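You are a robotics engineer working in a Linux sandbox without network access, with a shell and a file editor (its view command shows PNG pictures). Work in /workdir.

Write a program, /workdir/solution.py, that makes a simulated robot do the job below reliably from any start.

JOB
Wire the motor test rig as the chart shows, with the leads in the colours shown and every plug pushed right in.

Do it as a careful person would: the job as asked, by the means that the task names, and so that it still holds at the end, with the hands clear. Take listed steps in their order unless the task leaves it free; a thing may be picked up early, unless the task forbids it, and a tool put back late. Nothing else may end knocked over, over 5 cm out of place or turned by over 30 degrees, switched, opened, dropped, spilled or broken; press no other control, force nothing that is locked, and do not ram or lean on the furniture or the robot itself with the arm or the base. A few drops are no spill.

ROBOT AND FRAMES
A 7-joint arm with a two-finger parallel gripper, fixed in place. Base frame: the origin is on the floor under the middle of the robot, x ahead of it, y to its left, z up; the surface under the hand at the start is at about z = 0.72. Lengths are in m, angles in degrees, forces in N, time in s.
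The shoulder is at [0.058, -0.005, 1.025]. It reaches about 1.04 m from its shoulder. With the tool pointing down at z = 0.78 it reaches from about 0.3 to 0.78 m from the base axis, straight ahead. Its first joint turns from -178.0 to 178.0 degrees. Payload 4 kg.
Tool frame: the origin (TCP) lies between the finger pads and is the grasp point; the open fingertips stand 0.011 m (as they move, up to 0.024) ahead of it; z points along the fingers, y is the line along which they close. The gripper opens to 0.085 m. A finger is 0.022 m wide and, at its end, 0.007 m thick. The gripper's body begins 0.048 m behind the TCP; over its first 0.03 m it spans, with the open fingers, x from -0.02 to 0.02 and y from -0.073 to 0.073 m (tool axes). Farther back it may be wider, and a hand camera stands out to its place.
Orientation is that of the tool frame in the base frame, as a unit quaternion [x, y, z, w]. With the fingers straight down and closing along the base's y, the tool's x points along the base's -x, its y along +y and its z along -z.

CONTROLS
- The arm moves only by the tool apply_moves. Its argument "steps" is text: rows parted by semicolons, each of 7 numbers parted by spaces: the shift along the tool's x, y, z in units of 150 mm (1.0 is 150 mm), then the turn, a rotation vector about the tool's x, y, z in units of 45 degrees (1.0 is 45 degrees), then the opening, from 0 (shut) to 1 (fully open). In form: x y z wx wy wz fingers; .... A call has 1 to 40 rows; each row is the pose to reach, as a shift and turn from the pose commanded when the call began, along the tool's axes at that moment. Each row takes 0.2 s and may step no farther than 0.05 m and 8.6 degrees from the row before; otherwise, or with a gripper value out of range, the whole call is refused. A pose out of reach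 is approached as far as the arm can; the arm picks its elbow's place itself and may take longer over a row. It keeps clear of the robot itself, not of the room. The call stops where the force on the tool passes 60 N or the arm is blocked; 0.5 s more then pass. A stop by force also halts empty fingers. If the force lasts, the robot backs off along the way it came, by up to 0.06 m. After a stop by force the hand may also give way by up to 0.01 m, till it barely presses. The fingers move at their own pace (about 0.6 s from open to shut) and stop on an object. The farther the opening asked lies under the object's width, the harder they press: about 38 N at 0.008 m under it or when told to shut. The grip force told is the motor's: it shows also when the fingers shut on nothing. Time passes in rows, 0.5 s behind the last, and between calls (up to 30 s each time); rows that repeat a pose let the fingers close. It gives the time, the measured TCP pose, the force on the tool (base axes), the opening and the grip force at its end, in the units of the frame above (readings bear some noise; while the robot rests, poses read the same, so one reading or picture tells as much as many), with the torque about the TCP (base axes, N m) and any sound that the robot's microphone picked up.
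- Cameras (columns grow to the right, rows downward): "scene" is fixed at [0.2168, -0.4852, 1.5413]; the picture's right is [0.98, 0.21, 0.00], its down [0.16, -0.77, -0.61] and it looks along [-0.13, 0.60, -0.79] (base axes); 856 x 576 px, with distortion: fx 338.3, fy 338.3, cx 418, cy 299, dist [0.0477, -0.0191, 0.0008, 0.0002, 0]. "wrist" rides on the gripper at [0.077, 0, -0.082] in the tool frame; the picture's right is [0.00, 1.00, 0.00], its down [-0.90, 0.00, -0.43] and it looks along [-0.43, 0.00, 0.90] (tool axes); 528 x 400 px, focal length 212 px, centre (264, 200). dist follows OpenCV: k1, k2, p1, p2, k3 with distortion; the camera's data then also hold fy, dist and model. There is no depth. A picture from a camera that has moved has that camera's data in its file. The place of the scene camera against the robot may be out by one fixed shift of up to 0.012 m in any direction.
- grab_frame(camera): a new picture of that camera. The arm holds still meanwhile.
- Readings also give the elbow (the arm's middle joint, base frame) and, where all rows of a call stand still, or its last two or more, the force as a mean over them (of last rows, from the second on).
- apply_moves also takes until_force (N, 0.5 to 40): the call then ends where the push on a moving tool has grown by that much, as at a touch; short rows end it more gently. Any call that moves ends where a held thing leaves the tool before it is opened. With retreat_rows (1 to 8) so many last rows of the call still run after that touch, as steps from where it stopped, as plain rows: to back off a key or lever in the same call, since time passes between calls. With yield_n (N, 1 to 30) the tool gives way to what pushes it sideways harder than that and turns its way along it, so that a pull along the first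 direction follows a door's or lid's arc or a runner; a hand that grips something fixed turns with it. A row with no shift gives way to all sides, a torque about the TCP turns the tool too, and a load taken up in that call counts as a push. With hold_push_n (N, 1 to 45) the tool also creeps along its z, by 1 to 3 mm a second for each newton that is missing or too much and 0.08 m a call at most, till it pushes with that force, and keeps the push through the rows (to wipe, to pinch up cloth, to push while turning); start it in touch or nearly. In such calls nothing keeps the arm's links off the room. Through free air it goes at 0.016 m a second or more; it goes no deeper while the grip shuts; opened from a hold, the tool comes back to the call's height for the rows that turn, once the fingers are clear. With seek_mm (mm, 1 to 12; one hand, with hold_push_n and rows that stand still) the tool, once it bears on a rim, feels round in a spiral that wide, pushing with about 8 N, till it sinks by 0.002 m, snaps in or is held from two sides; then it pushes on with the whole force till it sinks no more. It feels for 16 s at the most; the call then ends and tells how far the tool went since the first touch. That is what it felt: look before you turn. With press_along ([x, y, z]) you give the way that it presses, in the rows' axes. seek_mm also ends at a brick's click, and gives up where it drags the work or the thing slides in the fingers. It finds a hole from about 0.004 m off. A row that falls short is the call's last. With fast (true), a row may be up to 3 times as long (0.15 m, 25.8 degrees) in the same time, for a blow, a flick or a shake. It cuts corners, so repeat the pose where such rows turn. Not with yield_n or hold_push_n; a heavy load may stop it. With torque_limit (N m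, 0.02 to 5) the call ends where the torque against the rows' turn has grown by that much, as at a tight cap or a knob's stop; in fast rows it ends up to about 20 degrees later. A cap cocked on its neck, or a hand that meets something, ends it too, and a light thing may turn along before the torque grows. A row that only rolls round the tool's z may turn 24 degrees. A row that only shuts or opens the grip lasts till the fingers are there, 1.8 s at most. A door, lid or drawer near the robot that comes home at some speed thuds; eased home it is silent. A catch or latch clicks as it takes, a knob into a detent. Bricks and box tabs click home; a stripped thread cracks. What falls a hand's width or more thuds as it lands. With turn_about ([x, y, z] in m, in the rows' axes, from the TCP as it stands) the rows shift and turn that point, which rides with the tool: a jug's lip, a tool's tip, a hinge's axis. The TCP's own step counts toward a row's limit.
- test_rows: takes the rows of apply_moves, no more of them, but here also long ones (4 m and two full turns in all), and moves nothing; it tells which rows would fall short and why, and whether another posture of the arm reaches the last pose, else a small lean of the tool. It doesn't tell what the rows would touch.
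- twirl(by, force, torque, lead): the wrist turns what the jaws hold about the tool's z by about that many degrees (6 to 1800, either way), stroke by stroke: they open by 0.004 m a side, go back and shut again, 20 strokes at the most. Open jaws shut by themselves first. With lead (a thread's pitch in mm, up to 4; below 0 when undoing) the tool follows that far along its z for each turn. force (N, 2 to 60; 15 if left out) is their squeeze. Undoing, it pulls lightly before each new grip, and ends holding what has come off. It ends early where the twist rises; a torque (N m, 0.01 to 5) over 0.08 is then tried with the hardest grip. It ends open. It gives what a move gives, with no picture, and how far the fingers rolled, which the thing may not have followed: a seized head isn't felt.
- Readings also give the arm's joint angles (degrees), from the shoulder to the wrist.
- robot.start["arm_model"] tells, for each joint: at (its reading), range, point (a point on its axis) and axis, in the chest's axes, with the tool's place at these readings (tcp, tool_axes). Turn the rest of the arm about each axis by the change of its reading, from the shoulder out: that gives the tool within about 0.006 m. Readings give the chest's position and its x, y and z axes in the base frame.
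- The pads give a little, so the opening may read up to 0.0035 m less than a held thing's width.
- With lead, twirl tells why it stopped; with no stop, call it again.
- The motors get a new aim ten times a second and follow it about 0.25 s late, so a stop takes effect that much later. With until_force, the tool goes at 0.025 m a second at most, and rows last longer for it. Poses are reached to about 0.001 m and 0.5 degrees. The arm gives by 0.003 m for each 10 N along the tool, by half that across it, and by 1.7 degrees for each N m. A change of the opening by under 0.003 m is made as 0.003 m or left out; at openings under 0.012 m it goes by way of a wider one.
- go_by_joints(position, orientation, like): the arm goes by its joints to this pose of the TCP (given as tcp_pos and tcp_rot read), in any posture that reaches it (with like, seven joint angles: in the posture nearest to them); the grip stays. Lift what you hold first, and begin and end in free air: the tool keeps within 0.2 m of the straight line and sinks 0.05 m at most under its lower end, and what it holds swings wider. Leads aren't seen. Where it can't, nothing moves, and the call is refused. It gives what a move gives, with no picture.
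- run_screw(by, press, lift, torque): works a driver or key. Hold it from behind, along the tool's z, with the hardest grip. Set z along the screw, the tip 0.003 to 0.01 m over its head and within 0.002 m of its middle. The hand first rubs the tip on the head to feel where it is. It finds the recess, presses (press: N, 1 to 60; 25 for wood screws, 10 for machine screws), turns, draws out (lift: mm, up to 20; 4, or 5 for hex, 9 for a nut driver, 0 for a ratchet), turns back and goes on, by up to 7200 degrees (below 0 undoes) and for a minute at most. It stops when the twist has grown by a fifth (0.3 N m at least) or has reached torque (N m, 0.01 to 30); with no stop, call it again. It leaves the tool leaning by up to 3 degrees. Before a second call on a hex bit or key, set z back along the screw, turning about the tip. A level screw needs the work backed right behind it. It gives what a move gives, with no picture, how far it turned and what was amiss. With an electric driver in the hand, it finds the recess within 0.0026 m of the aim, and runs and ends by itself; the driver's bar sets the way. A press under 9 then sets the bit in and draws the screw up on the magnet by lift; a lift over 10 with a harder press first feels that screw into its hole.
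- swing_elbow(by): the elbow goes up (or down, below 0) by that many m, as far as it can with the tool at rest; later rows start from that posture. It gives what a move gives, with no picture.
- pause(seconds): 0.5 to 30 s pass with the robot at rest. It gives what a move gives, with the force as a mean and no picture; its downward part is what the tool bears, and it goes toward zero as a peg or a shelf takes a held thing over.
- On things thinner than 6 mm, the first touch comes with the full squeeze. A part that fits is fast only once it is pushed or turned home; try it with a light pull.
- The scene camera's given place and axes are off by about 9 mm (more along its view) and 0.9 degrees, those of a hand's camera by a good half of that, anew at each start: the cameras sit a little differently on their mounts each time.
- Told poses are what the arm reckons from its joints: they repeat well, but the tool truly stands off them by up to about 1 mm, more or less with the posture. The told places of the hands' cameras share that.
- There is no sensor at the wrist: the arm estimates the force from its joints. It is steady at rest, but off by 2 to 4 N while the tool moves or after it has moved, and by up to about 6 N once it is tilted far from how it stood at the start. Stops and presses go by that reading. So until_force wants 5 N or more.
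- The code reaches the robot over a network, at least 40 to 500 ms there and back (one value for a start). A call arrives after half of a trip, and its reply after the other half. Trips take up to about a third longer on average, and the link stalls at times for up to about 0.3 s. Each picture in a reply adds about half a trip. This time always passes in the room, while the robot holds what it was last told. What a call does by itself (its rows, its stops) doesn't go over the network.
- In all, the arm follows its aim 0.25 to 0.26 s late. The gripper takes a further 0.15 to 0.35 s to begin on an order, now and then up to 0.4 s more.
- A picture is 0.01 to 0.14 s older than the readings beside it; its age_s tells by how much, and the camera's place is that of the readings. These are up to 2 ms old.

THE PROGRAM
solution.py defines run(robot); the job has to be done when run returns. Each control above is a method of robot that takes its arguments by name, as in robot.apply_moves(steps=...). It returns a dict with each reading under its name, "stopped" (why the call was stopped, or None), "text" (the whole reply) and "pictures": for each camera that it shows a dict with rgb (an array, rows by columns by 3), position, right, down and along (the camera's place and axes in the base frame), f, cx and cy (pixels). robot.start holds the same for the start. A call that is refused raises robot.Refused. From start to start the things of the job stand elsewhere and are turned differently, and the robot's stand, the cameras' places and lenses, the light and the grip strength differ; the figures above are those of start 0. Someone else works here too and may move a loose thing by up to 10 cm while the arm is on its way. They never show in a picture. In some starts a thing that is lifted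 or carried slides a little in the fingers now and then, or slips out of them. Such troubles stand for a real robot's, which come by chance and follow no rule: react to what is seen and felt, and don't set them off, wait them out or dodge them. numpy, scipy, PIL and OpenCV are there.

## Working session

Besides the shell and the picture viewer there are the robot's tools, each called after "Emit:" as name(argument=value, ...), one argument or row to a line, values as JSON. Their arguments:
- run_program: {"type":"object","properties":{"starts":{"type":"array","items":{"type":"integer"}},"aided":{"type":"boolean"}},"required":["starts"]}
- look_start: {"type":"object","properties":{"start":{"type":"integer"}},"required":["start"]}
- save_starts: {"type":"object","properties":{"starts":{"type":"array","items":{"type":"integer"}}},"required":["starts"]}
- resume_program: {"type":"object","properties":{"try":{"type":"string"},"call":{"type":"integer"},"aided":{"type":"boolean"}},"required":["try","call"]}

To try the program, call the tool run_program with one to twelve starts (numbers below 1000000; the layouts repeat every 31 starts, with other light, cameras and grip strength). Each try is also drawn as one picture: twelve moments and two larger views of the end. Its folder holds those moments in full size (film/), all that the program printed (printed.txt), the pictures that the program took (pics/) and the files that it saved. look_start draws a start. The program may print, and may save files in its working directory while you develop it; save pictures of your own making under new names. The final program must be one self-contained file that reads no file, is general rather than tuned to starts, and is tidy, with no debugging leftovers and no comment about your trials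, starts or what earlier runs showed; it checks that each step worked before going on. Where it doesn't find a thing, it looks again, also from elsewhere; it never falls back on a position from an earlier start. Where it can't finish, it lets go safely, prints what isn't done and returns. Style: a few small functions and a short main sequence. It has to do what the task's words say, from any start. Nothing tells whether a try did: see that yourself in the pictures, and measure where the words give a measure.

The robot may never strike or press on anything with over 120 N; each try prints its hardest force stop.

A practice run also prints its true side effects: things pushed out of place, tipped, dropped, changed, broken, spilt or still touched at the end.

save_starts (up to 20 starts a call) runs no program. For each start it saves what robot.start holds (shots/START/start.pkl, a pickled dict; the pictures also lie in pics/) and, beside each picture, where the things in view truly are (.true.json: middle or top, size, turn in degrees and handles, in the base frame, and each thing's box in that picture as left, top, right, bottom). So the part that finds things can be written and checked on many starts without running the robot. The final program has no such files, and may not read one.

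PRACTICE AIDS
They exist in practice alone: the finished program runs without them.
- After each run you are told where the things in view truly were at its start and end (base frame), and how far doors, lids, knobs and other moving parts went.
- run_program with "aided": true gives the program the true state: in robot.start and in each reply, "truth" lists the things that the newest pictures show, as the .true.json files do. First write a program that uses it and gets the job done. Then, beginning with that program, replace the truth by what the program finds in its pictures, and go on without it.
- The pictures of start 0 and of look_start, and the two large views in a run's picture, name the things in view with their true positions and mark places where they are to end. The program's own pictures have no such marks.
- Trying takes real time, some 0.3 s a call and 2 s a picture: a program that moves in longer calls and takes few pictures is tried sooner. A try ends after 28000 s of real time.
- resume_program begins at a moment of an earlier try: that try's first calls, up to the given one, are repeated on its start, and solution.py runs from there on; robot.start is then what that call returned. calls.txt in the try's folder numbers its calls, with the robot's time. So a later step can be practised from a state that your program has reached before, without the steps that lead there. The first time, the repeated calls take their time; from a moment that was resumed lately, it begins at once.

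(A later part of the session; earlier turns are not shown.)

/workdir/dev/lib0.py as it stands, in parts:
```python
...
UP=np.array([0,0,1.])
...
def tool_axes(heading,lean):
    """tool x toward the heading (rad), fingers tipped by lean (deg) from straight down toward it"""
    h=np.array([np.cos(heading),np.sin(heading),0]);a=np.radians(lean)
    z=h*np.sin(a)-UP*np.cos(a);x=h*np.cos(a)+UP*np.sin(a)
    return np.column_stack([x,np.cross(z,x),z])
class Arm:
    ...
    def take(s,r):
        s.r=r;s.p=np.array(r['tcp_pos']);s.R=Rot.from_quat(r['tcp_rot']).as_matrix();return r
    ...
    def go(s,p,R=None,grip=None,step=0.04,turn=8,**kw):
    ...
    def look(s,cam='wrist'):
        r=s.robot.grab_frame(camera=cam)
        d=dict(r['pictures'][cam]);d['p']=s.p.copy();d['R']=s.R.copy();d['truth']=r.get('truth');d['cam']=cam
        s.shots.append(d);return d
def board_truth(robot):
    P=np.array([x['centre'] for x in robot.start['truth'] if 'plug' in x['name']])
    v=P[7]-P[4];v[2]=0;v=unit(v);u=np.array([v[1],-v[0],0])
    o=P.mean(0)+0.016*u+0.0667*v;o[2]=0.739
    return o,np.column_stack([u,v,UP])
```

View /workdir/v/a.png

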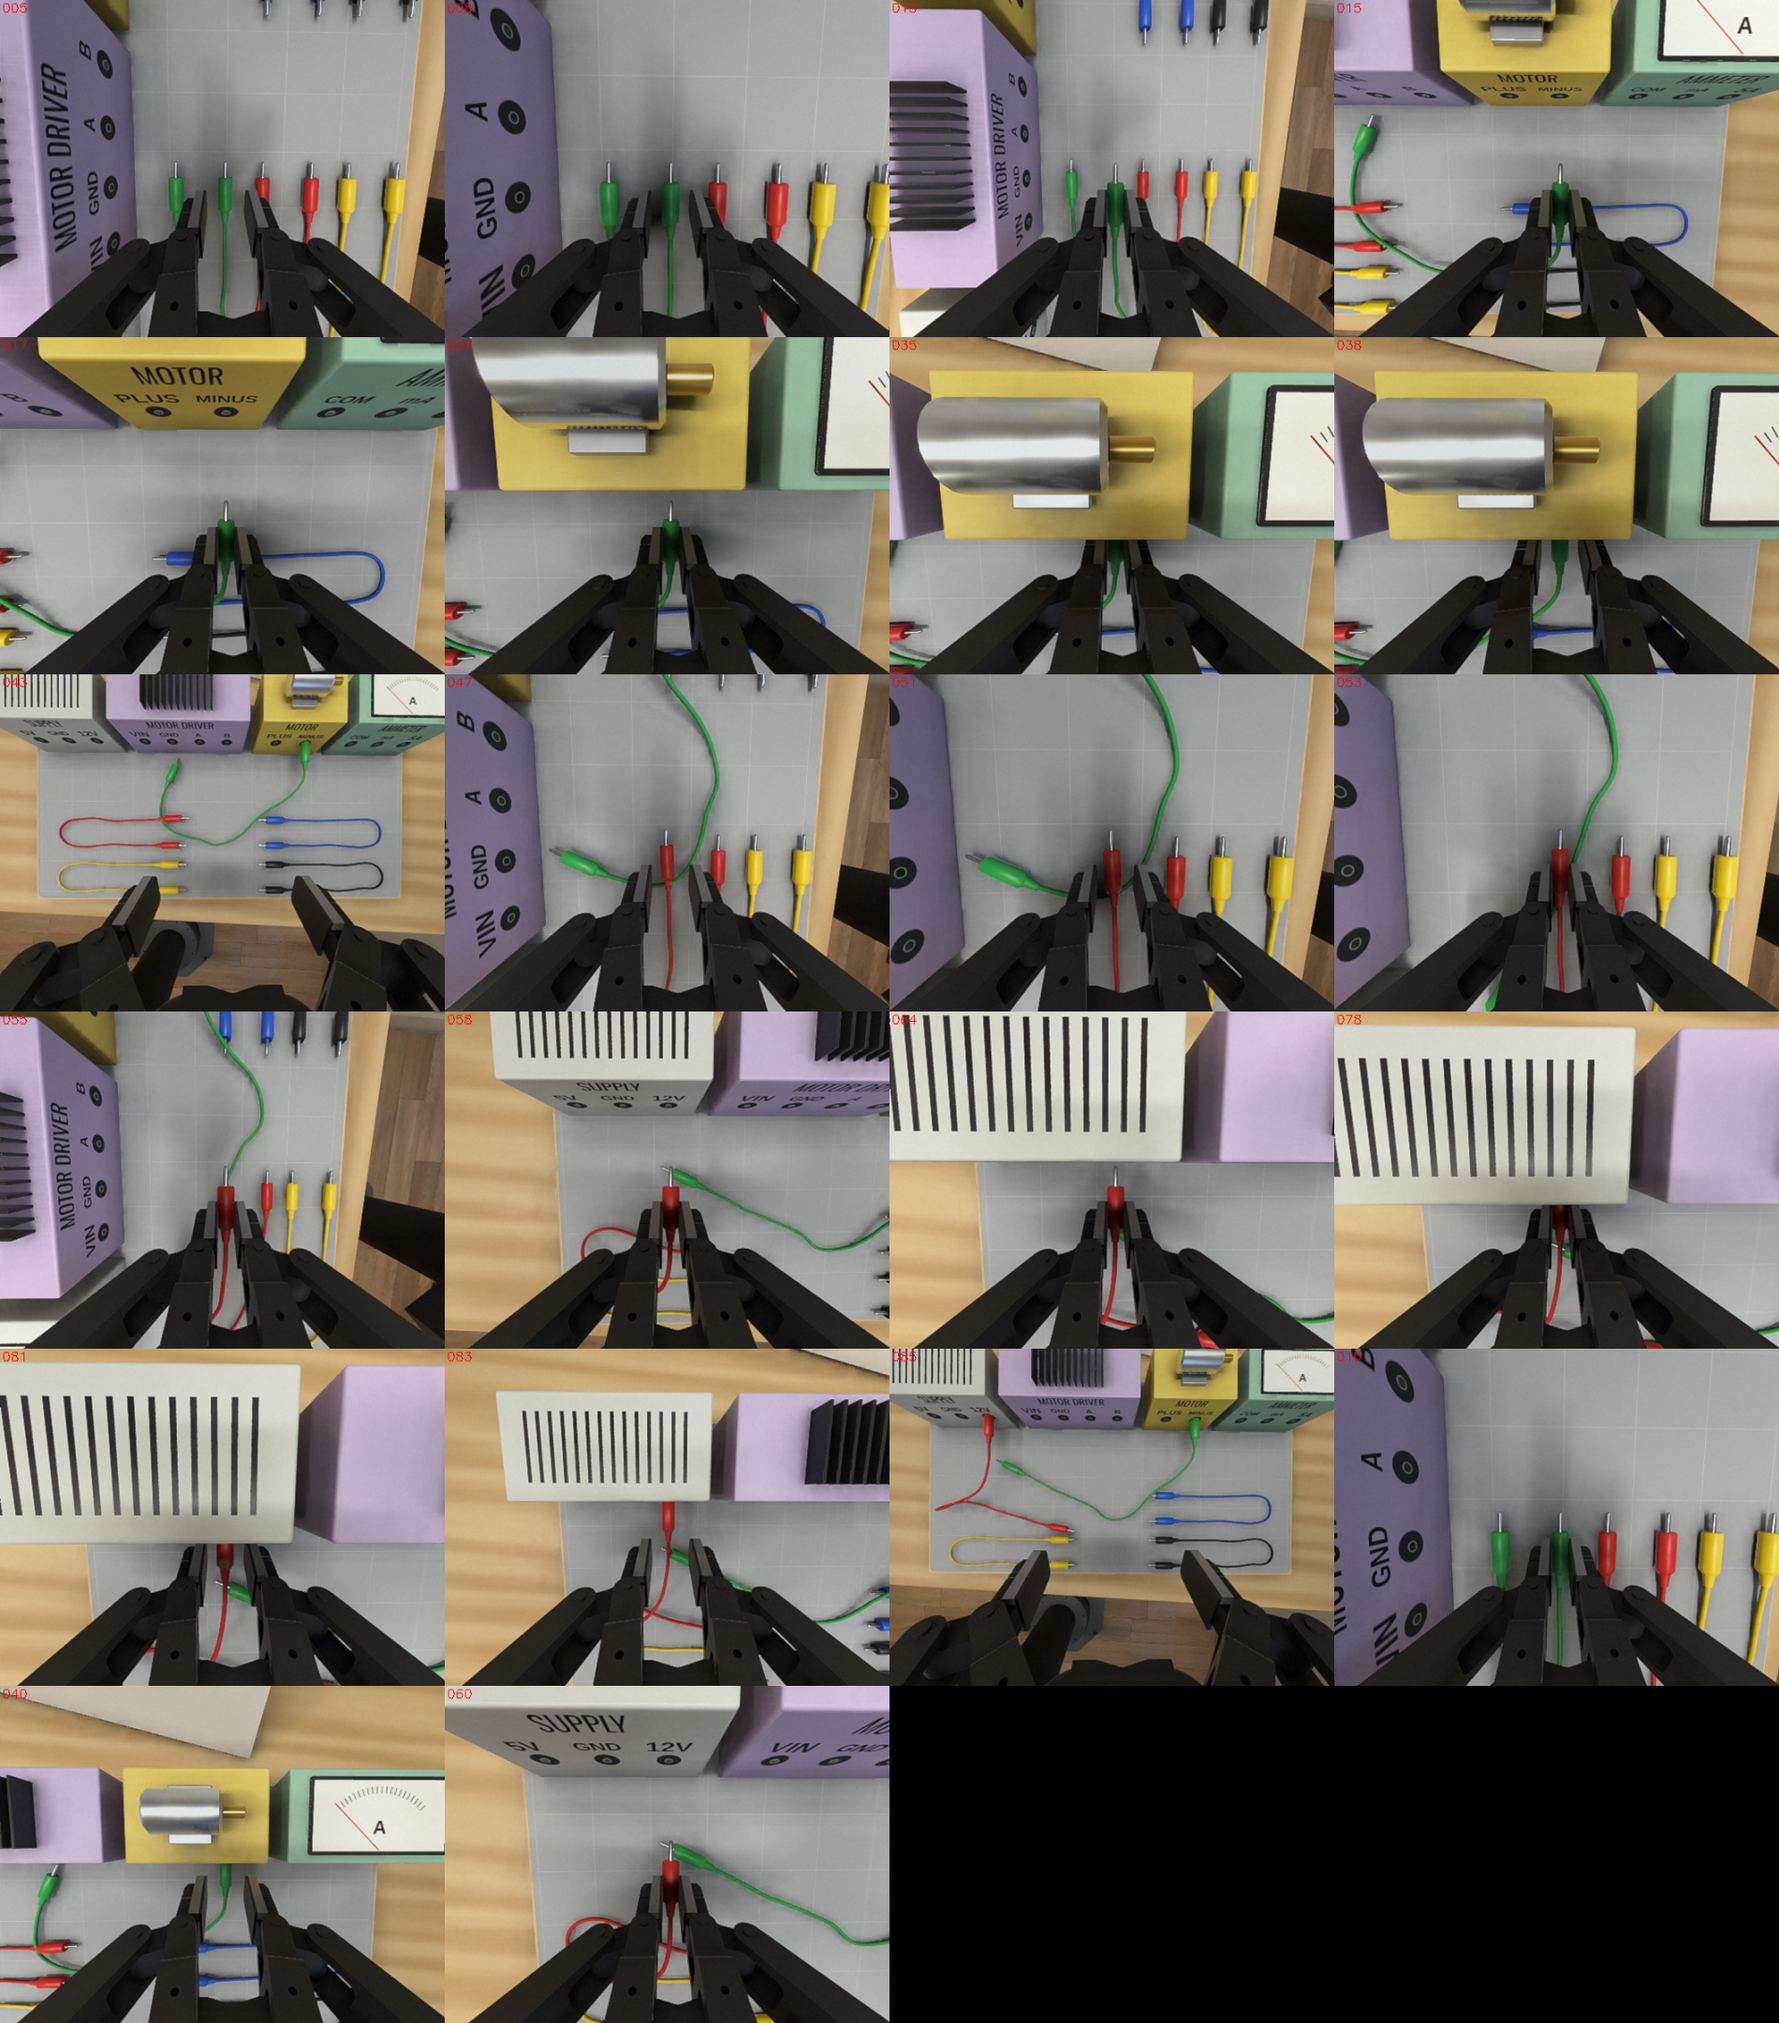

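```bash
cd /workdir; sed -n 14,20p runs/005_start0/calls.txt; python - <<'E'
import pickle
o,B,S=pickle.load(open('runs/005_start0/shots.pkl','rb'));print(repr(o),repr(B))
E
cat > dev/e3.py <<'E'
def run(robot):
    o,B,_=pickle.load(open('/workdir/runs/005_start0/shots.pkl','rb'))
    a=Arm(robot);a.grip=0;hv=np.arctan2(B[1,1],B[0,1]);u,v=B[:,0],B[:,1]
    W=lambda *x:o+B@np.array(x)
    off=np.array([0.0127,0.0006,0.028]);R2=tool_axes(hv-.0039,20)
    sock=W(.1232,.0789,.0381)
    def tr():
        r=robot.grab_frame(camera='scene')
        for t in r['truth']:
            if 'green plug' in t['name'] and t['centre'][2]>.76:print('   TRUE',(np.array(t['centre'])-o)@B,t['yaw'],t['tilt'])
    def rep(tag):
        print(tag,'t',a.r['time'],(a.p+a.R@off-sock)@B*1000,'rot',Rot.from_matrix(R2.T@a.R).as_rotvec(degrees=True),'F',np.array(a.r['wrist_force'])@B,a.r['width'],a.r['stopped'],{k:x for k,x in a.r.items() if k not in robot.start and k not in('pictures','truth')})
    for du,dz,seek in((0,0,4),(.0015,0,0),(0,.0015,0),(.003,0,0),(0,-.003,6),(.005,0,8),(0,.007,10)):
        print('=====',du,dz,seek)
        t=sock-v*.019+u*du+UP*dz-R2@off
        a.go(t,R2,step=.005);a.go(t,R2);rep('pre');tr()
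        d=(a.R.T@v).round(4).tolist()
        if seek:
            a.take(robot.apply_moves(steps=';'.join(['0 0 0 0 0 0 0']*5),hold_push_n=30,press_along=d,seek_mm=seek));rep('seek');print(a.r['text'].split('\n')[0])
        else:
            a.take(robot.apply_moves(steps=';'.join(['0 0 0 0 0 0 0']*12),hold_push_n=20,press_along=d));rep('push')
        tr()
        a.take(robot.pause(seconds=.5));rep('pause')
        a.take(robot.apply_moves(steps='0 0 0 0 0 0 0'));rep('zero')
        for k in range(5):
            s=-a.R.T@v*.005/.15
            a.take(robot.apply_moves(steps='%f %f %f 0 0 0 0'%tuple(s)));rep('back')
        a.go(sock-v*.03-R2@off,R2,step=.005)
E
cat dev/lib0.py dev/e3.py | sed "s/^        print('go'.*//" > solution.py
```

```text
14 17.3 s apply_moves
15 17.4 s grab_frame
16 17.5 s grab_frame
17 18.9 s apply_moves
18 19.7 s apply_moves
19 19.7 s grab_frame
20 19.9 s grab_frame
array([0.58703728, 0.2702716 , 0.739     ]) array([[ 0.74799028,  0.66370968,  0.        ],
       [-0.66370968,  0.74799028,  0.        ],
       [ 0.        ,  0.        ,  1.        ]])
```

Emit:
resume_program(
  try="005_start0",
  call=15,
  aided=true,
)

```text
start 0: the program ran to its end; ended at 133 s after 91 calls; force stops 0; side effects: wr green lead a is still touched; picture: runs/006_start0/film.png
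truly, at the start (base frame, m): red test lead middle [0.407, 0.361, 0.742]; red plug middle [0.479, 0.269, 0.746], turned 48.0 degrees; red plug middle [0.507, 0.3, 0.746], turned 48.0 degrees; black test lead middle [0.648, 0.047, 0.742]; black plug middle [0.549, 0.108, 0.746], turned 48.0 degrees; black plug middle [0.577, 0.139, 0.746], turned 48.0 degrees; yellow test lead middle [0.358, 0.305, 0.742]; yellow plug middle [0.43, 0.213, 0.746], turned 48.0 degrees; yellow plug middle [0.458, 0.245, 0.746], turned 48.0 degrees; green test lead middle [0.457, 0.416, 0.742]; green plug middle [0.528, 0.324, 0.746], turned 48.0 degrees; green plug middle [0.556, 0.355, 0.746], turned 48.0 degrees; blue test lead middle [0.697, 0.102, 0.742]; blue plug middle [0.598, 0.163, 0.746], turned 48.0 degrees; blue plug middle [0.626, 0.194, 0.746], turned 48.0 degrees; test rig board middle [0.587, 0.27, 0.787], turned -42.0 degrees
truly, at the end (base frame, m): red test lead middle [0.41, 0.359, 0.742]; red plug middle [0.479, 0.268, 0.746], turned 48.0 degrees; red plug middle [0.513, 0.298, 0.746], turned 51.0 degrees; black test lead middle [0.648, 0.047, 0.742]; black plug middle [0.549, 0.108, 0.746], turned 49.0 degrees; black plug middle [0.577, 0.139, 0.746], turned 49.0 degrees; yellow test lead middle [0.358, 0.305, 0.742]; yellow plug middle [0.43, 0.214, 0.746], turned 48.0 degrees; yellow plug middle [0.458, 0.245, 0.746], turned 48.0 degrees; green test lead middle [0.555, 0.234, 0.749]; green plug middle [0.703, 0.217, 0.779], turned 161.0 degrees; green plug middle [0.559, 0.362, 0.746], turned 116.0 degrees; blue test lead middle [0.697, 0.102, 0.742]; blue plug middle [0.598, 0.163, 0.746], turned 49.0 degrees; blue plug middle [0.626, 0.194, 0.746],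 turned 49.0 degrees; test rig board middle [0.587, 0.27, 0.787], turned -42.0 degrees
2.2 [ 0.0367 -4.1902 -5.1635] rot [ 0.8329 -9.9643 -0.1614] F [ 0.9176  4.6913 -0.8   ] 0.0121 None {"joints allow a turn about the tool's z of": [230.0, -170.0]}
back t 103.0 [  0.4524 -11.1633  -6.013 ] rot [  1.0285 -10.1261  -0.1269] F [-0.1159  0.4319 -0.6   ] 0.0121 None {"joints allow a turn about the tool's z of": [230.0, -170.0], 'heard': 'pop'}
back t 103.8 [  0.8633 -16.1464  -5.013 ] rot [  1.0285 -10.1261  -0.1269] F [-0.4973  1.1631 -0.6   ] 0.0121 None {"joints allow a turn about the tool's z of": [230.0, -170.0]}
back t 104.5 [  0.2775 -21.2117  -4.513 ] rot [  1.0285 -10.1261  -0.1269] F [-0.4815  0.2413 -0.4   ] 0.0121 None {"joints allow a turn about the tool's z of": [230.0, -170.0]}
===== 0 0.007 10
pre t 107.8 [  0.6046 -18.6562   7.2447] rot [-0.3938  0.2883  0.1513] F [-0.6237 -0.9545 -1.7   ] 0.0121 None {"joints allow a turn about the tool's z of": [250.0, -180.0]}
   TRUE [0.1228 0.0484 0.047 ] 161.0 100
seek t 125.7 [ 2.3508 -8.3842 13.5378] rot [ 0.0881 -0.5163  0.1775] F [-5.099 -9.471 -1.1  ] 0.0121 None {'mean force': [-5.95, -5.69, -0.84], "joints allow a turn about the tool's z of": [240.0, -180.0], 'the tool went since the first touch': [0.0013, -0.0009, 0.007]}
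time: 125.7
   TRUE [0.1241 0.059  0.054 ] 160.0 100
pause t 127.1 [ 2.3508 -8.3842 13.5378] rot [ 0.0881 -0.5163  0.1775] F [-4.9578 -9.4795 -0.8   ] 0.0121 None {'mean force': [-10.04, -3.82, -0.92]}
zero t 128.0 [ 2.3508 -8.3842 13.5378] rot [ 0.0881 -0.5163  0.1775] F [-5.0242 -9.4047 -0.9   ] 0.0121 None {'mean force': [-10.01, -3.81, -0.93], "joints allow a turn about the tool's z of": [240.0, -180.0]}
back t 128.7 [ 4.0335 -8.3715 16.3536] rot [-0.0385  0.3235  0.214 ] F [-2.0449 -2.2155 -1.8   ] 0.0121 None {"joints allow a turn about the tool's z of": [240.0, -180.0]}
back t 129.7 [  3.6941 -12.4751  16.5374] rot [-0.1416  0.2774  0.1958] F [-0.5489 -0.8881 -0.6   ] 0.0121 None {"joints allow a turn about the tool's z of": [240.0, -180.0]}
back t 130.4 [  3.429  -18.3455  15.6304] rot [-0.1495  0.259   0.2417] F [-0.0579  0.216  -1.4   ] 0.0121 None {"joints allow a turn about the tool's z of": [250.0, -180.0]}
back t 131.2 [  3.6811 -22.9613  16.4333] rot [-0.1678  0.2672  0.3448] F [-0.7396 -0.5225 -1.9   ] 0.0121 None {"joints allow a turn about the tool's z of": [250.0, -180.0]}
back t 132.0 [  3.8928 -27.72    16.3333] rot [-0.1678  0.2672  0.3448] F [-1.0546  0.1338 -1.    ] 0.0121 None {"joints allow a turn about the tool's z of": [250.0, -180.0]}
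```

```bash
cd /workdir; sed "s/\"joints allow[^]]*\]//; s/'mean force[^]]*\]//" runs/006_start0/printed.txt | grep -v '^time' | cut -c1-200 | head -72
```

```text
===== 0 0 4
pre t 21.0 [ -0.4875 -18.6319   0.378 ] rot [-0.1432  0.3824 -0.0645] F [-0.9798  0.2002 -1.    ] 0.0121 None {}
   TRUE [0.1216 0.0527 0.038 ] 138.0 90
seek t 26.8 [ 0.0656  2.5449 -4.5491] rot [  1.2827 -10.2421   0.1783] F [-1.3738 -4.0265 -0.4   ] 0.0115 stopped in row 5: it sank and bears again, or is held from two sides; the commanded pose is no
   TRUE [0.122  0.0718 0.037 ] 137.0 90
pause t 28.0 [ 0.0881  2.5911 -4.5177] rot [  1.2364 -10.1379   0.1701] F [-1.3896 -3.1047 -0.3   ] 0.0115 None {}
zero t 28.8 [ 0.0881  2.5911 -4.5177] rot [  1.2364 -10.1379   0.1701] F [-1.5223 -2.9551 -0.3   ] 0.0115 None {, }
back t 29.6 [ 0.0109  2.5138 -4.5307] rot [ 1.2113 -9.5237  0.1657] F [ 0.8028  6.3274 -3.2   ] 0.0115 None {}
back t 30.4 [ 0.0833 -4.7572 -4.5086] rot [ 1.2007 -9.7786  0.1639] F [-0.0221  3.189   0.1   ] 0.0115 None {}
back t 31.1 [  0.323  -11.9499  -4.272 ] rot [ 1.2933 -9.987   0.1802] F [-1.0872  0.7733 -0.2   ] 0.0115 None {, 'heard': 'pop'}
back t 31.9 [  0.46  -16.775  -3.972] rot [ 1.2933 -9.987   0.1802] F [-1.4612  0.4414 -1.    ] 0.0115 None {}
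back t 32.7 [  0.5895 -22.2317  -4.8177] rot [  1.2364 -10.1379   0.1701] F [-0.3319  0.374  -0.1   ] 0.0115 None {}
===== 0.0015 0 0
pre t 36.2 [  2.7039 -18.7601   0.43  ] rot [-0.3823 -0.0224 -0.5792] F [-0.4414 -1.4612 -0.7   ] 0.0115 None {}
   TRUE [0.125  0.0504 0.041 ] 160.0 100
push t 39.4 [  3.5076 -10.5892  -1.208 ] rot [-0.1511 -0.921  -0.3371] F [ -2.8403 -19.098    5.4   ] 0.0115 None {, }
   TRUE [0.1255 0.0589 0.039 ] 158.0 99
pause t 40.6 [  3.5076 -10.5892  -1.208 ] rot [-0.1511 -0.921  -0.3371] F [ -2.8318 -18.9568   5.4   ] 0.0115 None {}
zero t 41.3 [  3.5076 -10.5892  -1.208 ] rot [-0.1511 -0.921  -0.3371] F [ -2.9066 -19.0232   5.4   ] 0.0115 None {, }
back t 42.1 [  3.4336 -10.4976  -1.3571] rot [-0.1014 -0.5115 -0.2221] F [-0.847  -9.4415  2.2   ] 0.0115 None {}
back t 42.9 [  2.7419 -10.4129  -0.4782] rot [-0.1746 -0.0352 -0.2825] F [ 0.2223 -2.2092  0.7   ] 0.0115 None {}
back t 43.8 [  2.5107 -15.2501   0.3581] rot [-0.2024  0.0597 -0.3935] F [-0.4151  0.1665 -0.8   ] 0.0115 None {}
back t 44.6 [  2.1895 -19.9731  -0.2389] rot [-0.2207  0.0678 -0.2906] F [-0.3814  0.7311 -0.8   ] 0.0115 None {}
back t 45.4 [  2.5751 -25.3797   0.3611] rot [-0.2207  0.0678 -0.2906] F [-0.7817 -1.2284 -0.7   ] 0.0115 None {}
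===== 0 0.0015 0
pre t 48.3 [  0.1636 -19.498    1.4611] rot [-0.2207  0.0678 -0.2906] F [ 0.157  -0.9302 -0.6   ] 0.0115 None {}
   TRUE [0.1221 0.0492 0.041 ] 160.0 100
push t 51.4 [  1.4795 -10.1978  -0.1184] rot [ 0.0747 -0.9414 -0.1435] F [ -3.3312 -20.2021   4.5   ] 0.0115 None {, }
   TRUE [0.1234 0.0583 0.04  ] 159.0 99
pause t 52.6 [  1.4795 -10.1978  -0.1184] rot [ 0.0747 -0.9414 -0.1435] F [ -3.2564 -20.1357   4.5   ] 0.0115 None {}
zero t 53.4 [  1.4795 -10.1978  -0.1184] rot [ 0.0747 -0.9414 -0.1435] F [ -3.2564 -20.1357   4.4   ] 0.0115 None {, }
back t 54.1 [  1.4105 -10.204   -0.2611] rot [ 0.1135 -0.7844 -0.0305] F [ -1.2147 -12.0405   1.5   ] 0.0115 None {}
back t 54.9 [  0.4064 -10.2678   0.0586] rot [-0.0239 -0.1971  0.004 ] F [-0.3276 -4.3015 -1.2   ] 0.0115 None {}
back t 55.7 [  0.1049 -14.3061   1.911 ] rot [ 0.0512 -0.0561 -0.0889] F [-0.158  -0.2739  0.    ] 0.0115 None {}
back t 56.5 [  0.3577 -19.5631   2.011 ] rot [ 0.0512 -0.0561 -0.0889] F [-0.7965  0.8976 -1.3   ] 0.0115 None {}
back t 57.2 [ -0.0205 -24.7116   1.111 ] rot [ 0.0512 -0.0561 -0.0889] F [-1.0704  1.0556 -1.2   ] 0.0115 None {}
===== 0.003 0 0
pre t 60.2 [  3.3482 -19.2125   0.4386] rot [-0.1787  0.0152  0.343 ] F [-0.0917 -0.3487 -1.1   ] 0.0115 None {}
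   TRUE [0.1249 0.049  0.04  ] 160.0 100
push t 63.3 [  4.9572 -10.4185  -1.7015] rot [ 0.0516 -1.1608  0.5257] F [ -2.9488 -19.729    4.4   ] 0.0115 None {, }
   TRUE [0.1269 0.0588 0.038 ] 158.0 99
pause t 64.5 [  5.032  -10.3521  -1.8015] rot [ 0.0516 -1.1608  0.5257] F [ -2.9488 -19.729    4.3   ] 0.0115 None {}
zero t 65.3 [  5.032  -10.3521  -1.8015] rot [ 0.0516 -1.1608  0.5257] F [ -3.0899 -19.7206   4.3   ] 0.0115 None {, }
back t 66.1 [  5.0311 -10.3348  -1.854 ] rot [-0.2457 -0.7694  0.5323] F [ -0.8807 -10.0062   0.8   ] 0.0115 None {}
back t 66.8 [  4.8383 -10.3042  -1.5989] rot [-0.1698 -0.3501  0.4984] F [-0.5099 -3.7947 -0.4   ] 0.0115 None {}
back t 67.6 [  2.8552 -13.2327   0.1386] rot [-0.1787  0.0152  0.343 ] F [-0.9376  0.906  -0.3   ] 0.0115 None {}
back t 68.4 [  3.5652 -17.9504  -0.5614] rot [-0.1787  0.0152  0.343 ] F [-1.1789  0.4246 -1.4   ] 0.0115 None {}
back t 69.2 [  3.3113 -23.3896  -0.1614] rot [-0.1787  0.0152  0.343 ] F [-0.3645  1.0135 -0.8   ] 0.0115 None {}
===== 0 -0.003 6
pre t 72.1 [  0.7654 -18.6666  -2.489 ] rot [ 0.0512 -0.0561 -0.0889] F [-0.0674 -1.1294 -0.4   ] 0.0115 None {}
   TRUE [0.1229 0.0498 0.037 ] 161.0 100
seek t 76.7 [-0.0151  3.028  -4.8086] rot [  1.5649 -10.107    0.382 ] F [-2.0733 -6.2515  0.2   ] 0.0115 stopped in row 5: it sank and bears again, or is held from two sides; the commanded pose is no
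   TRUE [0.1227 0.0711 0.037 ] 138.0 90
pause t 77.8 [-0.0151  3.028  -4.8086] rot [  1.5649 -10.107    0.382 ] F [-2.2808 -6.1683  0.    ] 0.0115 None {}
zero t 78.6 [-0.0151  3.028  -4.8086] rot [  1.5649 -10.107    0.382 ] F [-2.0649 -6.1103  0.1   ] 0.0115 None {, }
back t 79.4 [ 0.09    3.0256 -4.9154] rot [ 1.2967 -9.4728  0.2871] F [ 0.2107  3.5292 -1.9   ] 0.0115 None {}
back t 80.2 [ 0.1122 -3.2394 -4.9352] rot [ 1.419  -9.5355  0.4625] F [-0.4625  2.9319 -0.9   ] 0.0115 None {}
back t 81.0 [  0.7263 -10.5901  -5.6448] rot [ 1.4548 -9.8946  0.4689] F [-1.4106  1.2884  0.6   ] 0.0115 None {, 'heard': 'pop'}
back t 81.7 [  0.3892 -16.2369  -5.9448] rot [ 1.4548 -9.8946  0.4689] F [-0.4309  1.0883 -0.8   ] 0.0115 None {}
back t 82.5 [  0.8    -21.22    -4.6448] rot [ 1.4548 -9.8946  0.4689] F [-0.0495  0.3571 -2.1   ] 0.0115 None {}
===== 0.005 0 8
pre t 85.8 [  5.2936 -18.4568  -0.3764] rot [-0.2118 -0.2974 -0.1353] F [-0.3255 -1.8932  0.1   ] 0.0115 None {}
   TRUE [0.1278 0.0488 0.04  ] 160.0 100
seek t 98.7 [ 0.2282  3.0641 -5.2833] rot [  0.9555 -10.0269   0.0143] F [-2.7022 -3.7347  0.6   ] 0.0115 stopped in row 5: it sank and bears again, or is held from two sides; the commanded pose is no
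   TRUE [0.1227 0.0711 0.037 ] 138.0 90
pause t 99.9 [ 0.3471  3.0095 -5.3149] rot [  1.0017 -10.1311   0.0224] F [-3.6999 -5.021   1.1   ] 0.0115 None {}
zero t 100.7 [ 0.307   3.0127 -5.313 ] rot [  1.0285 -10.1261  -0.1269] F [-3.6251 -4.9546  1.3   ] 0.0115 None {, }
back t 101.4 [ 0.3346  3.0353 -5.3539] rot [ 0.7974 -9.6051 -0.1675] F [-0.7016  4.8588 -1.2   ] 0.0115 None {}
back t 102.2 [ 0.0367 -4.1902 -5.1635] rot [ 0.8329 -9.9643 -0.1614] F [ 0.9176  4.6913 -0.8   ] 0.0121 None {}
back t 103.0 [  0.4524 -11.1633  -6.013 ] rot [  1.0285 -10.1261  -0.1269] F [-0.1159  0.4319 -0.6   ] 0.0121 None {, 'heard': 'pop'}
back t 103.8 [  0.8633 -16.1464  -5.013 ] rot [  1.0285 -10.1261  -0.1269] F [-0.4973  1.1631 -0.6   ] 0.0121 None {}
back t 104.5 [  0.2775 -21.2117  -4.513 ] rot [  1.0285 -10.1261  -0.1269] F [-0.4815  0.2413 -0.4   ] 0.0121 None {}
```

```bash
cd /workdir; grep -E '^seek' runs/006_start0/printed.txt | cut -c130-600; python - <<'E'
import cv2,numpy as np
r=lambda i,s:cv2.resize(i,None,fx=s,fy=s,interpolation=cv2.INTER_CUBIC)
L=lambda n:cv2.imread(f'runs/005_start0/pics/{n}_wrist.png')
cv2.imwrite('v/a.png',np.vstack([np.hstack([r(L('047')[180:290,200:360],4),r(L('085')[150:260,240:400],4)]),np.hstack([r(L('085')[60:170,50:210],4),r(L('017')[180:290,190:350],4)])]))
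E
```

```text
nk and bears again, or is held from two sides; the commanded pose is now the measured one {'mean force': [-10.39, -9.81, 1.35], "joints allow a turn about the tool's z of": [220.0, -170.0], 'the tool went since the first touch': [0.0087, 0.0084, -0.0001], 'heard': 'snap', 'stopped in row 5': 'it sank and bears again, or is held from two sides; the commanded pose is now the measured one'}
nk and bears again, or is held from two sides; the commanded pose is now the measured one {'mean force': [-10.29, -9.74, 1.22], "joints allow a turn about the tool's z of": [220.0, -170.0], 'the tool went since the first touch': [0.0116, 0.0128, 0.0019], 'heard': 'snap', 'stopped in row 5': 'it sank and bears again, or is held from two sides; the commanded pose is now the measured one'}
nk and bears again, or is held from two sides; the commanded pose is now the measured one {'mean force': [-7.22, -6.99, 0.07], "joints allow a turn about the tool's z of": [230.0, -170.0], 'the tool went since the first touch': [0.007, 0.0154, -0.0006], 'heard': 'snap', 'stopped in row 5': 'it sank and bears again, or is held from two sides; the commanded pose is now the measured one'}
-5.69, -0.84], "joints allow a turn about the tool's z of": [240.0, -180.0], 'the tool went since the first touch': [0.0013, -0.0009, 0.007]}
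```

View /workdir/v/a.png

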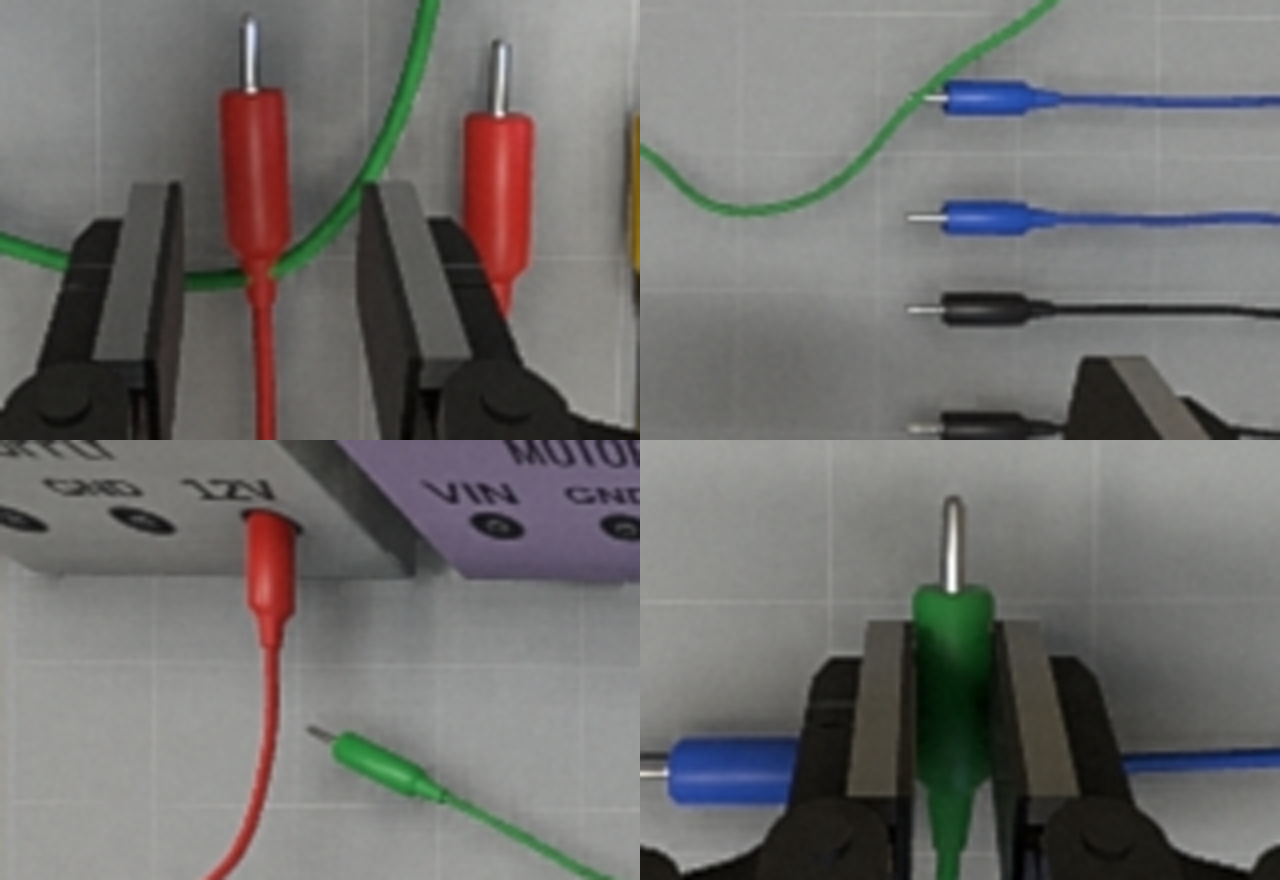

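```bash
cd /workdir; cat > dev/e4.py <<'E'
def run(robot):
    a=Arm(robot);o,B=board_truth(robot);hv=np.arctan2(B[1,1],B[0,1])
    W=lambda *x:o+B@np.array(x)
    a.look('scene')
    a.go(np.array([a.p[0],a.p[1],1.15]))
    az=np.arctan2(a.p[1],a.p[0])
    p=np.array([.42*np.cos(az),.42*np.sin(az),1.17]);R=tool_axes(az,25)
    t=time.time()
    a.take(robot.go_by_joints(position=p.tolist(),orientation=Rot.from_matrix(R).as_quat().tolist(),like=[float(np.degrees(az)),0,0,90,0,60,0]))
    print(a.r['text'],time.time()-t)
    a.look()
    r=robot.grab_frame(camera='wrist');print(r.keys(),r['text'])
    a.go(W(0,0,.38),tool_axes(hv,45));a.look()
    a.go(W(0,-.08,.24),tool_axes(hv,15));a.look()
    for u,v,z,h,l in((-.17,-.05,.09,0,35),(-.05,-.03,.09,55,20),(.05,-.03,.09,-55,20),(.17,-.05,.09,0,35),(0,-.09,.06,0,30),(-.11,-.07,.09,-90,20),(.11,-.07,.09,90,20)):
        a.go(W(u,v,z),tool_axes(hv+np.radians(h),l));a.look()
    a.go(W(0,-.08,.24),tool_axes(hv,15))
    pickle.dump((o,B,a.shots),open('shots.pkl','wb'))
E
cat dev/lib0.py dev/e4.py > solution.py
```

```text
(no output)
```

Emit:
run_program(
  starts=[2,4,6,8,9,15,17,20,22,25,28,30],
  aided=true,
)

```text
start 2: the program ran to its end; ended at 39 s after 24 calls; force stops 0; side effects: none; picture: runs/007_start2/film.png
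truly, at the start (base frame, m): red test lead middle [0.236, 0.39, 0.742]; red plug middle [0.309, 0.298, 0.746], turned 49.0 degrees; red plug middle [0.336, 0.33, 0.746], turned 49.0 degrees; black test lead middle [0.479, 0.077, 0.742]; black plug middle [0.379, 0.138, 0.746], turned 49.0 degrees; black plug middle [0.407, 0.169, 0.746], turned 49.0 degrees; yellow test lead middle [0.188, 0.334, 0.742]; yellow plug middle [0.26, 0.243, 0.746], turned 49.0 degrees; yellow plug middle [0.288, 0.274, 0.746], turned 49.0 degrees; green test lead middle [0.285, 0.445, 0.742]; green plug middle [0.358, 0.354, 0.746], turned 49.0 degrees; green plug middle [0.385, 0.385, 0.746], turned 49.0 degrees; blue test lead middle [0.528, 0.133, 0.742]; blue plug middle [0.428, 0.193, 0.746], turned 49.0 degrees; blue plug middle [0.456, 0.225, 0.746], turned 49.0 degrees; test rig board middle [0.417, 0.301, 0.787], turned -41.0 degrees
truly, at the end (base frame, m): red test lead middle [0.236, 0.39, 0.742]; red plug middle [0.309, 0.298, 0.746], turned 49.0 degrees; red plug middle [0.336, 0.33, 0.746], turned 49.0 degrees; black test lead middle [0.479, 0.077, 0.742]; black plug middle [0.379, 0.138, 0.746], turned 49.0 degrees; black plug middle [0.407, 0.169, 0.746], turned 49.0 degrees; yellow test lead middle [0.188, 0.334, 0.742]; yellow plug middle [0.26, 0.243, 0.746], turned 49.0 degrees; yellow plug middle [0.288, 0.274, 0.746], turned 49.0 degrees; green test lead middle [0.285, 0.445, 0.742]; green plug middle [0.358, 0.354, 0.746], turned 49.0 degrees; green plug middle [0.385, 0.385, 0.746], turned 49.0 degrees; blue test lead middle [0.528, 0.133, 0.742]; blue plug middle [0.428, 0.193, 0.746], turned 49.0 degrees; blue plug middle [0.456, 0.225, 0.746], turned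 49.0 degrees; test rig board middle [0.417, 0.301, 0.787], turned -41.0 degrees
go 2 t 1.1 err [-0.1  0.2  0. ] 0.0 F [-0.1, -1.6, 0.3] w 0.0851 0.1 q [50.5, 9.6, -1.2, 76.8, 0.2, 93.6, 128.4] None [] real 0.5
time: 8.8
tcp_pos: [0.2958, 0.2979, 1.1699]
tcp_rot: [0.901, 0.377, 0.199, -0.083]
wrist_force: [1.2, -2.7, 0.6]
wrist_torque: [0.33, -0.01, 0.1]
width: 0.0851
gripper_force: 0.1
joint angles: [48.0, -8.6, -5.2, 96.8, 2.8, 67.1, -8.4]
elbow: [0.0221, -0.0512, 1.441]
chest position: [-0.0001, 0.0, 1.0249]
chest axes: [[1.0, 0.0, 0.0], [0.0, 1.0, 0.0], [0.0, 0.0, 1.0]] 3.4831764698028564
dict_keys(['stopped', 'text', 'taken', 'truth', 'pictures']) taken
go 4 t 10.6 err [ 0.0184  0.3064 -0.3   ] 0.18 F [-0.4, -3.5, 1.1] w 0.0851 0.1 q [53.2, -6.9, 18.3, 116.2, -17.5, 27.4, 26.8] None [] real 0.8
go 5 t 12.3 err [-0.3218 -0.945   0.4   ] 0.25 F [-0.4, -1.0, 2.5] w 0.0851 0.1 q [49.8, 5.2, 16.0, 116.7, -7.6, 43.8, 19.3] None [] real 0.7
go 6 t 14.3 err [-0.1407  0.0098 -0.9   ] 0.52 F [1.0, -2.5, 1.9] w 0.0851 0.1 q [82.0, 29.2, 13.5, 141.8, -17.1, -23.4, -5.5] None [] real 1.0
go 8 t 16.8 err [ 0.4713  0.3873 -0.5   ] 0.35 F [-1.1, -2.5, 2.5] w 0.0851 0.1 q [-3.4, 44.7, -54.1, 115.2, 34.7, 29.7, 35.8] None [] real 1.2
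go 14 t 20.3 err [-0.0896  0.162   1.1   ] 0.29 F [1.5, -1.9, 0.7] w 0.0851 0.0 q [62.4, 31.3, 26.2, 119.6, 3.8, 18.3, -51.0] None [] real 1.8
go 8 t 22.7 err [ 0.1523 -0.7362  0.6   ] 0.49 F [0.4, -2.1, 0.3] w 0.0851 0.0 q [-16.1, 35.9, -25.7, 126.9, 62.0, -11.2, -16.7] None [] real 1.1
go 5 t 30.2 err [ 1.5857  1.6611 -0.3   ] 0.43 F [-0.3, -2.4, 1.1] w 0.0851 0.1 q [-16.2, 74.1, -85.2, 145.1, -64.3, -70.7, 91.2] None [] real 3.7
go 12 t 31.1 err [ 71.1377 -86.0332 -30.1   ] 90.24 F [-0.3, -2.4, 1.2] w 0.0851 0.0 q [-16.2, 74.0, -85.1, 145.1, -64.3, -70.7, 91.2] None [] real 0.4
go 12 t 36.0 err [ 0.1038 -0.4689  0.    ] 0.24 F [-1.4, 0.1, 0.5] w 0.0851 0.0 q [3.3, 40.9, -14.2, 96.5, -8.9, 55.2, 129.4] None [] real 2.2
go 12 t 39.3 err [0.5782 0.255  0.4   ] 0.18 F [0.3, -2.5, 0.8] w 0.0851 0.0 q [53.1, 5.4, 19.4, 116.6, -8.0, 44.0, 19.8] None [] real 1.4

start 4: the program ran to its end; ended at 49 s after 24 calls; force stops 0; side effects: none; picture: runs/007_start4/film.png
truly, at the start (base frame, m): red test lead middle [0.404, 0.285, 0.742]; red plug middle [0.481, 0.198, 0.746], turned 51.0 degrees; red plug middle [0.507, 0.23, 0.746], turned 51.0 degrees; black test lead middle [0.662, -0.015, 0.742]; black plug middle [0.559, 0.04, 0.746], turned 51.0 degrees; black plug middle [0.585, 0.073, 0.746], turned 51.0 degrees; yellow test lead middle [0.358, 0.228, 0.742]; yellow plug middle [0.435, 0.14, 0.746], turned 51.0 degrees; yellow plug middle [0.461, 0.173, 0.746], turned 51.0 degrees; green test lead middle [0.45, 0.343, 0.742]; green plug middle [0.527, 0.255, 0.746], turned 51.0 degrees; green plug middle [0.553, 0.288, 0.746], turned 51.0 degrees; blue test lead middle [0.708, 0.043, 0.742]; blue plug middle [0.605, 0.098, 0.746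], turned 51.0 degrees; blue plug middle [0.631, 0.131, 0.746], turned 51.0 degrees
truly, at the end (base frame, m): red test lead middle [0.404, 0.285, 0.742]; red plug middle [0.481, 0.198, 0.746], turned 51.0 degrees; red plug middle [0.507, 0.23, 0.746], turned 51.0 degrees; black test lead middle [0.662, -0.015, 0.742]; black plug middle [0.559, 0.04, 0.746], turned 51.0 degrees; black plug middle [0.585, 0.073, 0.746], turned 51.0 degrees; yellow test lead middle [0.358, 0.228, 0.742]; yellow plug middle [0.435, 0.14, 0.746], turned 51.0 degrees; yellow plug middle [0.461, 0.173, 0.746], turned 51.0 degrees; green test lead middle [0.45, 0.343, 0.742]; green plug middle [0.527, 0.255, 0.746], turned 51.0 degrees; green plug middle [0.553, 0.288, 0.746], turned 51.0 degrees; blue test lead middle [0.708, 0.043, 0.742]; blue plug middle [0.605, 0.098, 0.746], turned 51.0 degrees; blue plug middle [0.631, 0.131, 0.746], turned 51.0 degrees; test rig board middle [0.589, 0.205, 0.787], turned -39.0 degrees
go 1 t 1.7 err [-0.3 -0.4  0.2] 0.0 F [-2.0, -0.4, -1.2] w 0.0851 0.1 q [64.1, 11.4, -1.0, 74.5, 0.2, 94.1, 114.9] None [] real 0.9
time: 9.2
tcp_pos: [0.225, 0.3545, 1.17]
tcp_rot: [0.855, 0.472, 0.189, -0.102]
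wrist_force: [-1.7, -0.5, -0.8]
wrist_torque: [0.23, -0.19, 0.07]
width: 0.0851
gripper_force: 0.0
joint angles: [64.1, -6.9, -3.8, 95.4, 4.3, 67.2, -10.9]
elbow: [0.0419, -0.0492, 1.4419]
chest position: [0.0001, -0.0002, 1.0248]
chest axes: [[1.0, 0.0, 0.0], [0.0, 1.0, 0.0], [0.0, 0.0, 1.0]] 3.8417842388153076
dict_keys(['stopped', 'text', 'taken', 'truth', 'pictures']) taken
go 10 t 14.3 err [-1.1915  1.1219 -1.3   ] 0.25 F [-1.4, -1.2, 0.5] w 0.0851 0.0 q [31.9, 13.9, 34.5, 96.4, -55.1, 53.6, 78.3] None [] real 2.0
go 5 t 17.7 err [ 0.1809  0.0737 -0.3   ] 0.25 F [-1.1, 0.4, -0.3] w 0.0851 0.2 q [38.2, 24.4, 39.9, 95.6, -31.5, 59.0, 64.2] None [] real 1.6
go 6 t 21.7 err [ 0.9015 -0.7622  0.    ] 0.46 F [-1.5, -1.3, 0.5] w 0.0851 0.0 q [47.3, 32.2, 26.9, 137.0, -125.5, 34.1, 145.7] None [] real 1.8
go 8 t 25.4 err [-0.5944 -0.0915 -0.1   ] 0.17 F [-1.6, 0.6, -1.4] w 0.0851 0.0 q [29.5, 44.5, 28.2, 91.8, -46.2, 60.6, 126.7] None [] real 1.6
go 14 t 29.9 err [-0.1843  0.4491  0.6   ] 0.56 F [-1.6, -0.5, -1.7] w 0.0851 0.0 q [54.6, 51.1, 59.8, 101.3, -62.2, 41.5, 27.8] None [] real 2.1
go 8 t 33.4 err [ 0.756  -0.5043 -0.5   ] 0.33 F [-1.5, 0.1, -1.2] w 0.0851 0.0 q [-4.8, 47.4, 6.6, 89.2, -59.6, 41.0, 106.2] None [] real 1.6
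go 5 t 36.0 err [-0.885  -0.7073  1.    ] 0.17 F [-0.9, 0.3, -0.9] w 0.0851 0.1 q [-3.0, 37.8, -6.8, 120.1, -83.5, 18.3, 129.6] None [] real 1.1
go 12 t 40.2 err [-0.3443  0.8801 -0.6   ] 0.06 F [-0.5, 0.1, -1.3] w 0.0851 0.1 q [49.2, 34.5, 10.3, 109.3, -155.5, -35.3, 80.7] None [] real 2.2
go 23 t 45.7 err [-72.762   57.9294  -0.4   ] 76.71 F [-1.7, -1.5, -0.3] w 0.0851 0.1 q [-32.4, 90.8, -106.5, 101.6, -91.1, -86.5, 175.4] None [] real 3.1
go 4 t 48.4 err [-0.7191  0.8737  0.7   ] 0.17 F [-1.5, -0.6, -1.6] w 0.0851 0.1 q [-27.9, 72.3, -113.8, 93.5, -104.9, -97.2, 159.5] None [] real 1.2

start 6: the program ran to its end; ended at 38 s after 24 calls; force stops 0; side effects: none; picture: runs/007_start6/film.png
truly, at the start (base frame, m): red test lead middle [0.368, 0.487, 0.742]; red plug middle [0.435, 0.391, 0.746], turned 45.0 degrees; red plug middle [0.464, 0.421, 0.746], turned 45.0 degrees; black test lead middle [0.591, 0.16, 0.742]; black plug middle [0.495, 0.227, 0.746], turned 45.0 degrees; black plug middle [0.524, 0.256, 0.746], turned 45.0 degrees; yellow test lead middle [0.316, 0.435, 0.742]; yellow plug middle [0.382, 0.339, 0.746], turned 45.0 degrees; yellow plug middle [0.412, 0.369, 0.746], turned 45.0 degrees; green test lead middle [0.421, 0.54, 0.742]; green plug middle [0.487, 0.444, 0.746], turned 45.0 degrees; green plug middle [0.517, 0.473, 0.746], turned 45.0 degrees; blue test lead middle [0.643, 0.213, 0.742]; blue plug middle [0.547, 0.279, 0.746], turned 45.0 degrees; blue plug middle [0.577, 0.309, 0.746], turned 45.0 degrees
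truly, at the end (base frame, m): red test lead middle [0.368, 0.487, 0.742]; red plug middle [0.435, 0.391, 0.746], turned 45.0 degrees; red plug middle [0.464, 0.421, 0.746], turned 45.0 degrees; black test lead middle [0.591, 0.16, 0.742]; black plug middle [0.495, 0.227, 0.746], turned 45.0 degrees; black plug middle [0.524, 0.256, 0.746], turned 45.0 degrees; yellow test lead middle [0.316, 0.435, 0.742]; yellow plug middle [0.382, 0.339, 0.746], turned 45.0 degrees; yellow plug middle [0.412, 0.369, 0.746], turned 45.0 degrees; green test lead middle [0.421, 0.54, 0.742]; green plug middle [0.487, 0.444, 0.746], turned 45.0 degrees; green plug middle [0.517, 0.473, 0.746], turned 45.0 degrees; blue test lead middle [0.643, 0.213, 0.742]; blue plug middle [0.547, 0.279, 0.746], turned 45.0 degrees; blue plug middle [0.577, 0.309, 0.746], turned 45.0 degrees; test rig board middle [0.542, 0.387, 0.787], turned -45.0 degrees
go 2 t 1.2 err [ 0.1 -0.6  0.3] 0.16 F [0.2, 0.5, -1.8] w 0.0853 0.0 q [-28.7, 22.8, -67.2, 72.4, 21.3, 97.7, 146.6] None [] real 0.6
time: 9.5
tcp_pos: [0.4106, 0.0852, 1.17]
tcp_rot: [0.971, 0.099, 0.215, -0.022]
wrist_force: [-0.5, 0.6, -2.4]
wrist_torque: [-0.24, 0.13, 0.03]
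width: 0.0853
gripper_force: 0.0
joint angles: [10.9, -11.4, -2.6, 99.0, 0.3, 67.5, -2.0]
elbow: [-0.0211, -0.0209, 1.437]
chest position: [-0.0, -0.0001, 1.0249]
chest axes: [[1.0, 0.0, 0.0], [0.0, 1.0, 0.0], [0.0, 0.0, 1.0]] 3.6881155967712402
dict_keys(['stopped', 'text', 'taken', 'truth', 'pictures']) taken
go 9 t 12.4 err [-0.7106  1.4673  0.3   ] 0.18 F [-0.4, 0.7, -2.3] w 0.0853 0.1 q [22.5, 15.0, -16.7, 92.9, -2.7, 28.1, 9.9] None [] real 1.1
go 5 t 14.2 err [ 0.2678 -0.0748  0.    ] 0.41 F [-0.6, -0.1, -0.9] w 0.0853 0.1 q [27.9, 24.9, -12.3, 90.1, 4.4, 50.3, 4.1] None [] real 0.7
go 6 t 16.4 err [ 0.7364 -0.3632  0.2   ] 0.33 F [-0.6, 1.2, -3.2] w 0.0853 0.0 q [71.8, 37.7, 17.3, 115.1, 11.8, -5.2, -28.4] None [] real 1.1
go 8 t 18.9 err [-0.295 -0.985 -0.8  ] 0.29 F [0.6, 0.4, -0.2] w 0.0853 0.1 q [5.7, 57.5, -53.9, 84.9, 35.8, 46.6, 37.8] None [] real 1.2
go 14 t 22.6 err [-0.3423  0.388   0.2   ] 0.23 F [-0.2, -0.1, -2.0] w 0.0853 0.0 q [45.0, 43.6, 5.8, 88.4, 19.3, 37.0, -65.9] None [] real 1.7
go 8 t 25.8 err [-0.1845  0.6452 -0.4   ] 0.3 F [1.0, 0.3, -3.0] w 0.0853 0.0 q [-7.7, 46.5, -33.0, 103.8, 46.2, 6.2, -10.1] None [] real 1.4
go 5 t 27.6 err [-0.1349 -0.4301  1.    ] 0.36 F [0.9, -0.3, -1.3] w 0.0853 0.1 q [33.0, 37.5, -1.8, 120.3, 29.8, -8.6, -19.9] None [] real 0.9
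go 12 t 31.0 err [ 0.0626  0.9101 -0.4   ] 0.3 F [-0.1, -0.7, -2.2] w 0.0853 0.0 q [81.4, 53.2, 41.1, 79.1, -13.9, 59.9, -90.6] None [] real 1.6
go 23 t 36.6 err [-37.7215  35.8508  -0.4   ] 44.03 F [2.0, -0.2, 0.0] w 0.0853 0.1 q [51.9, 81.0, 93.2, 56.6, -82.8, 117.4, -175.3] None [] real 2.6
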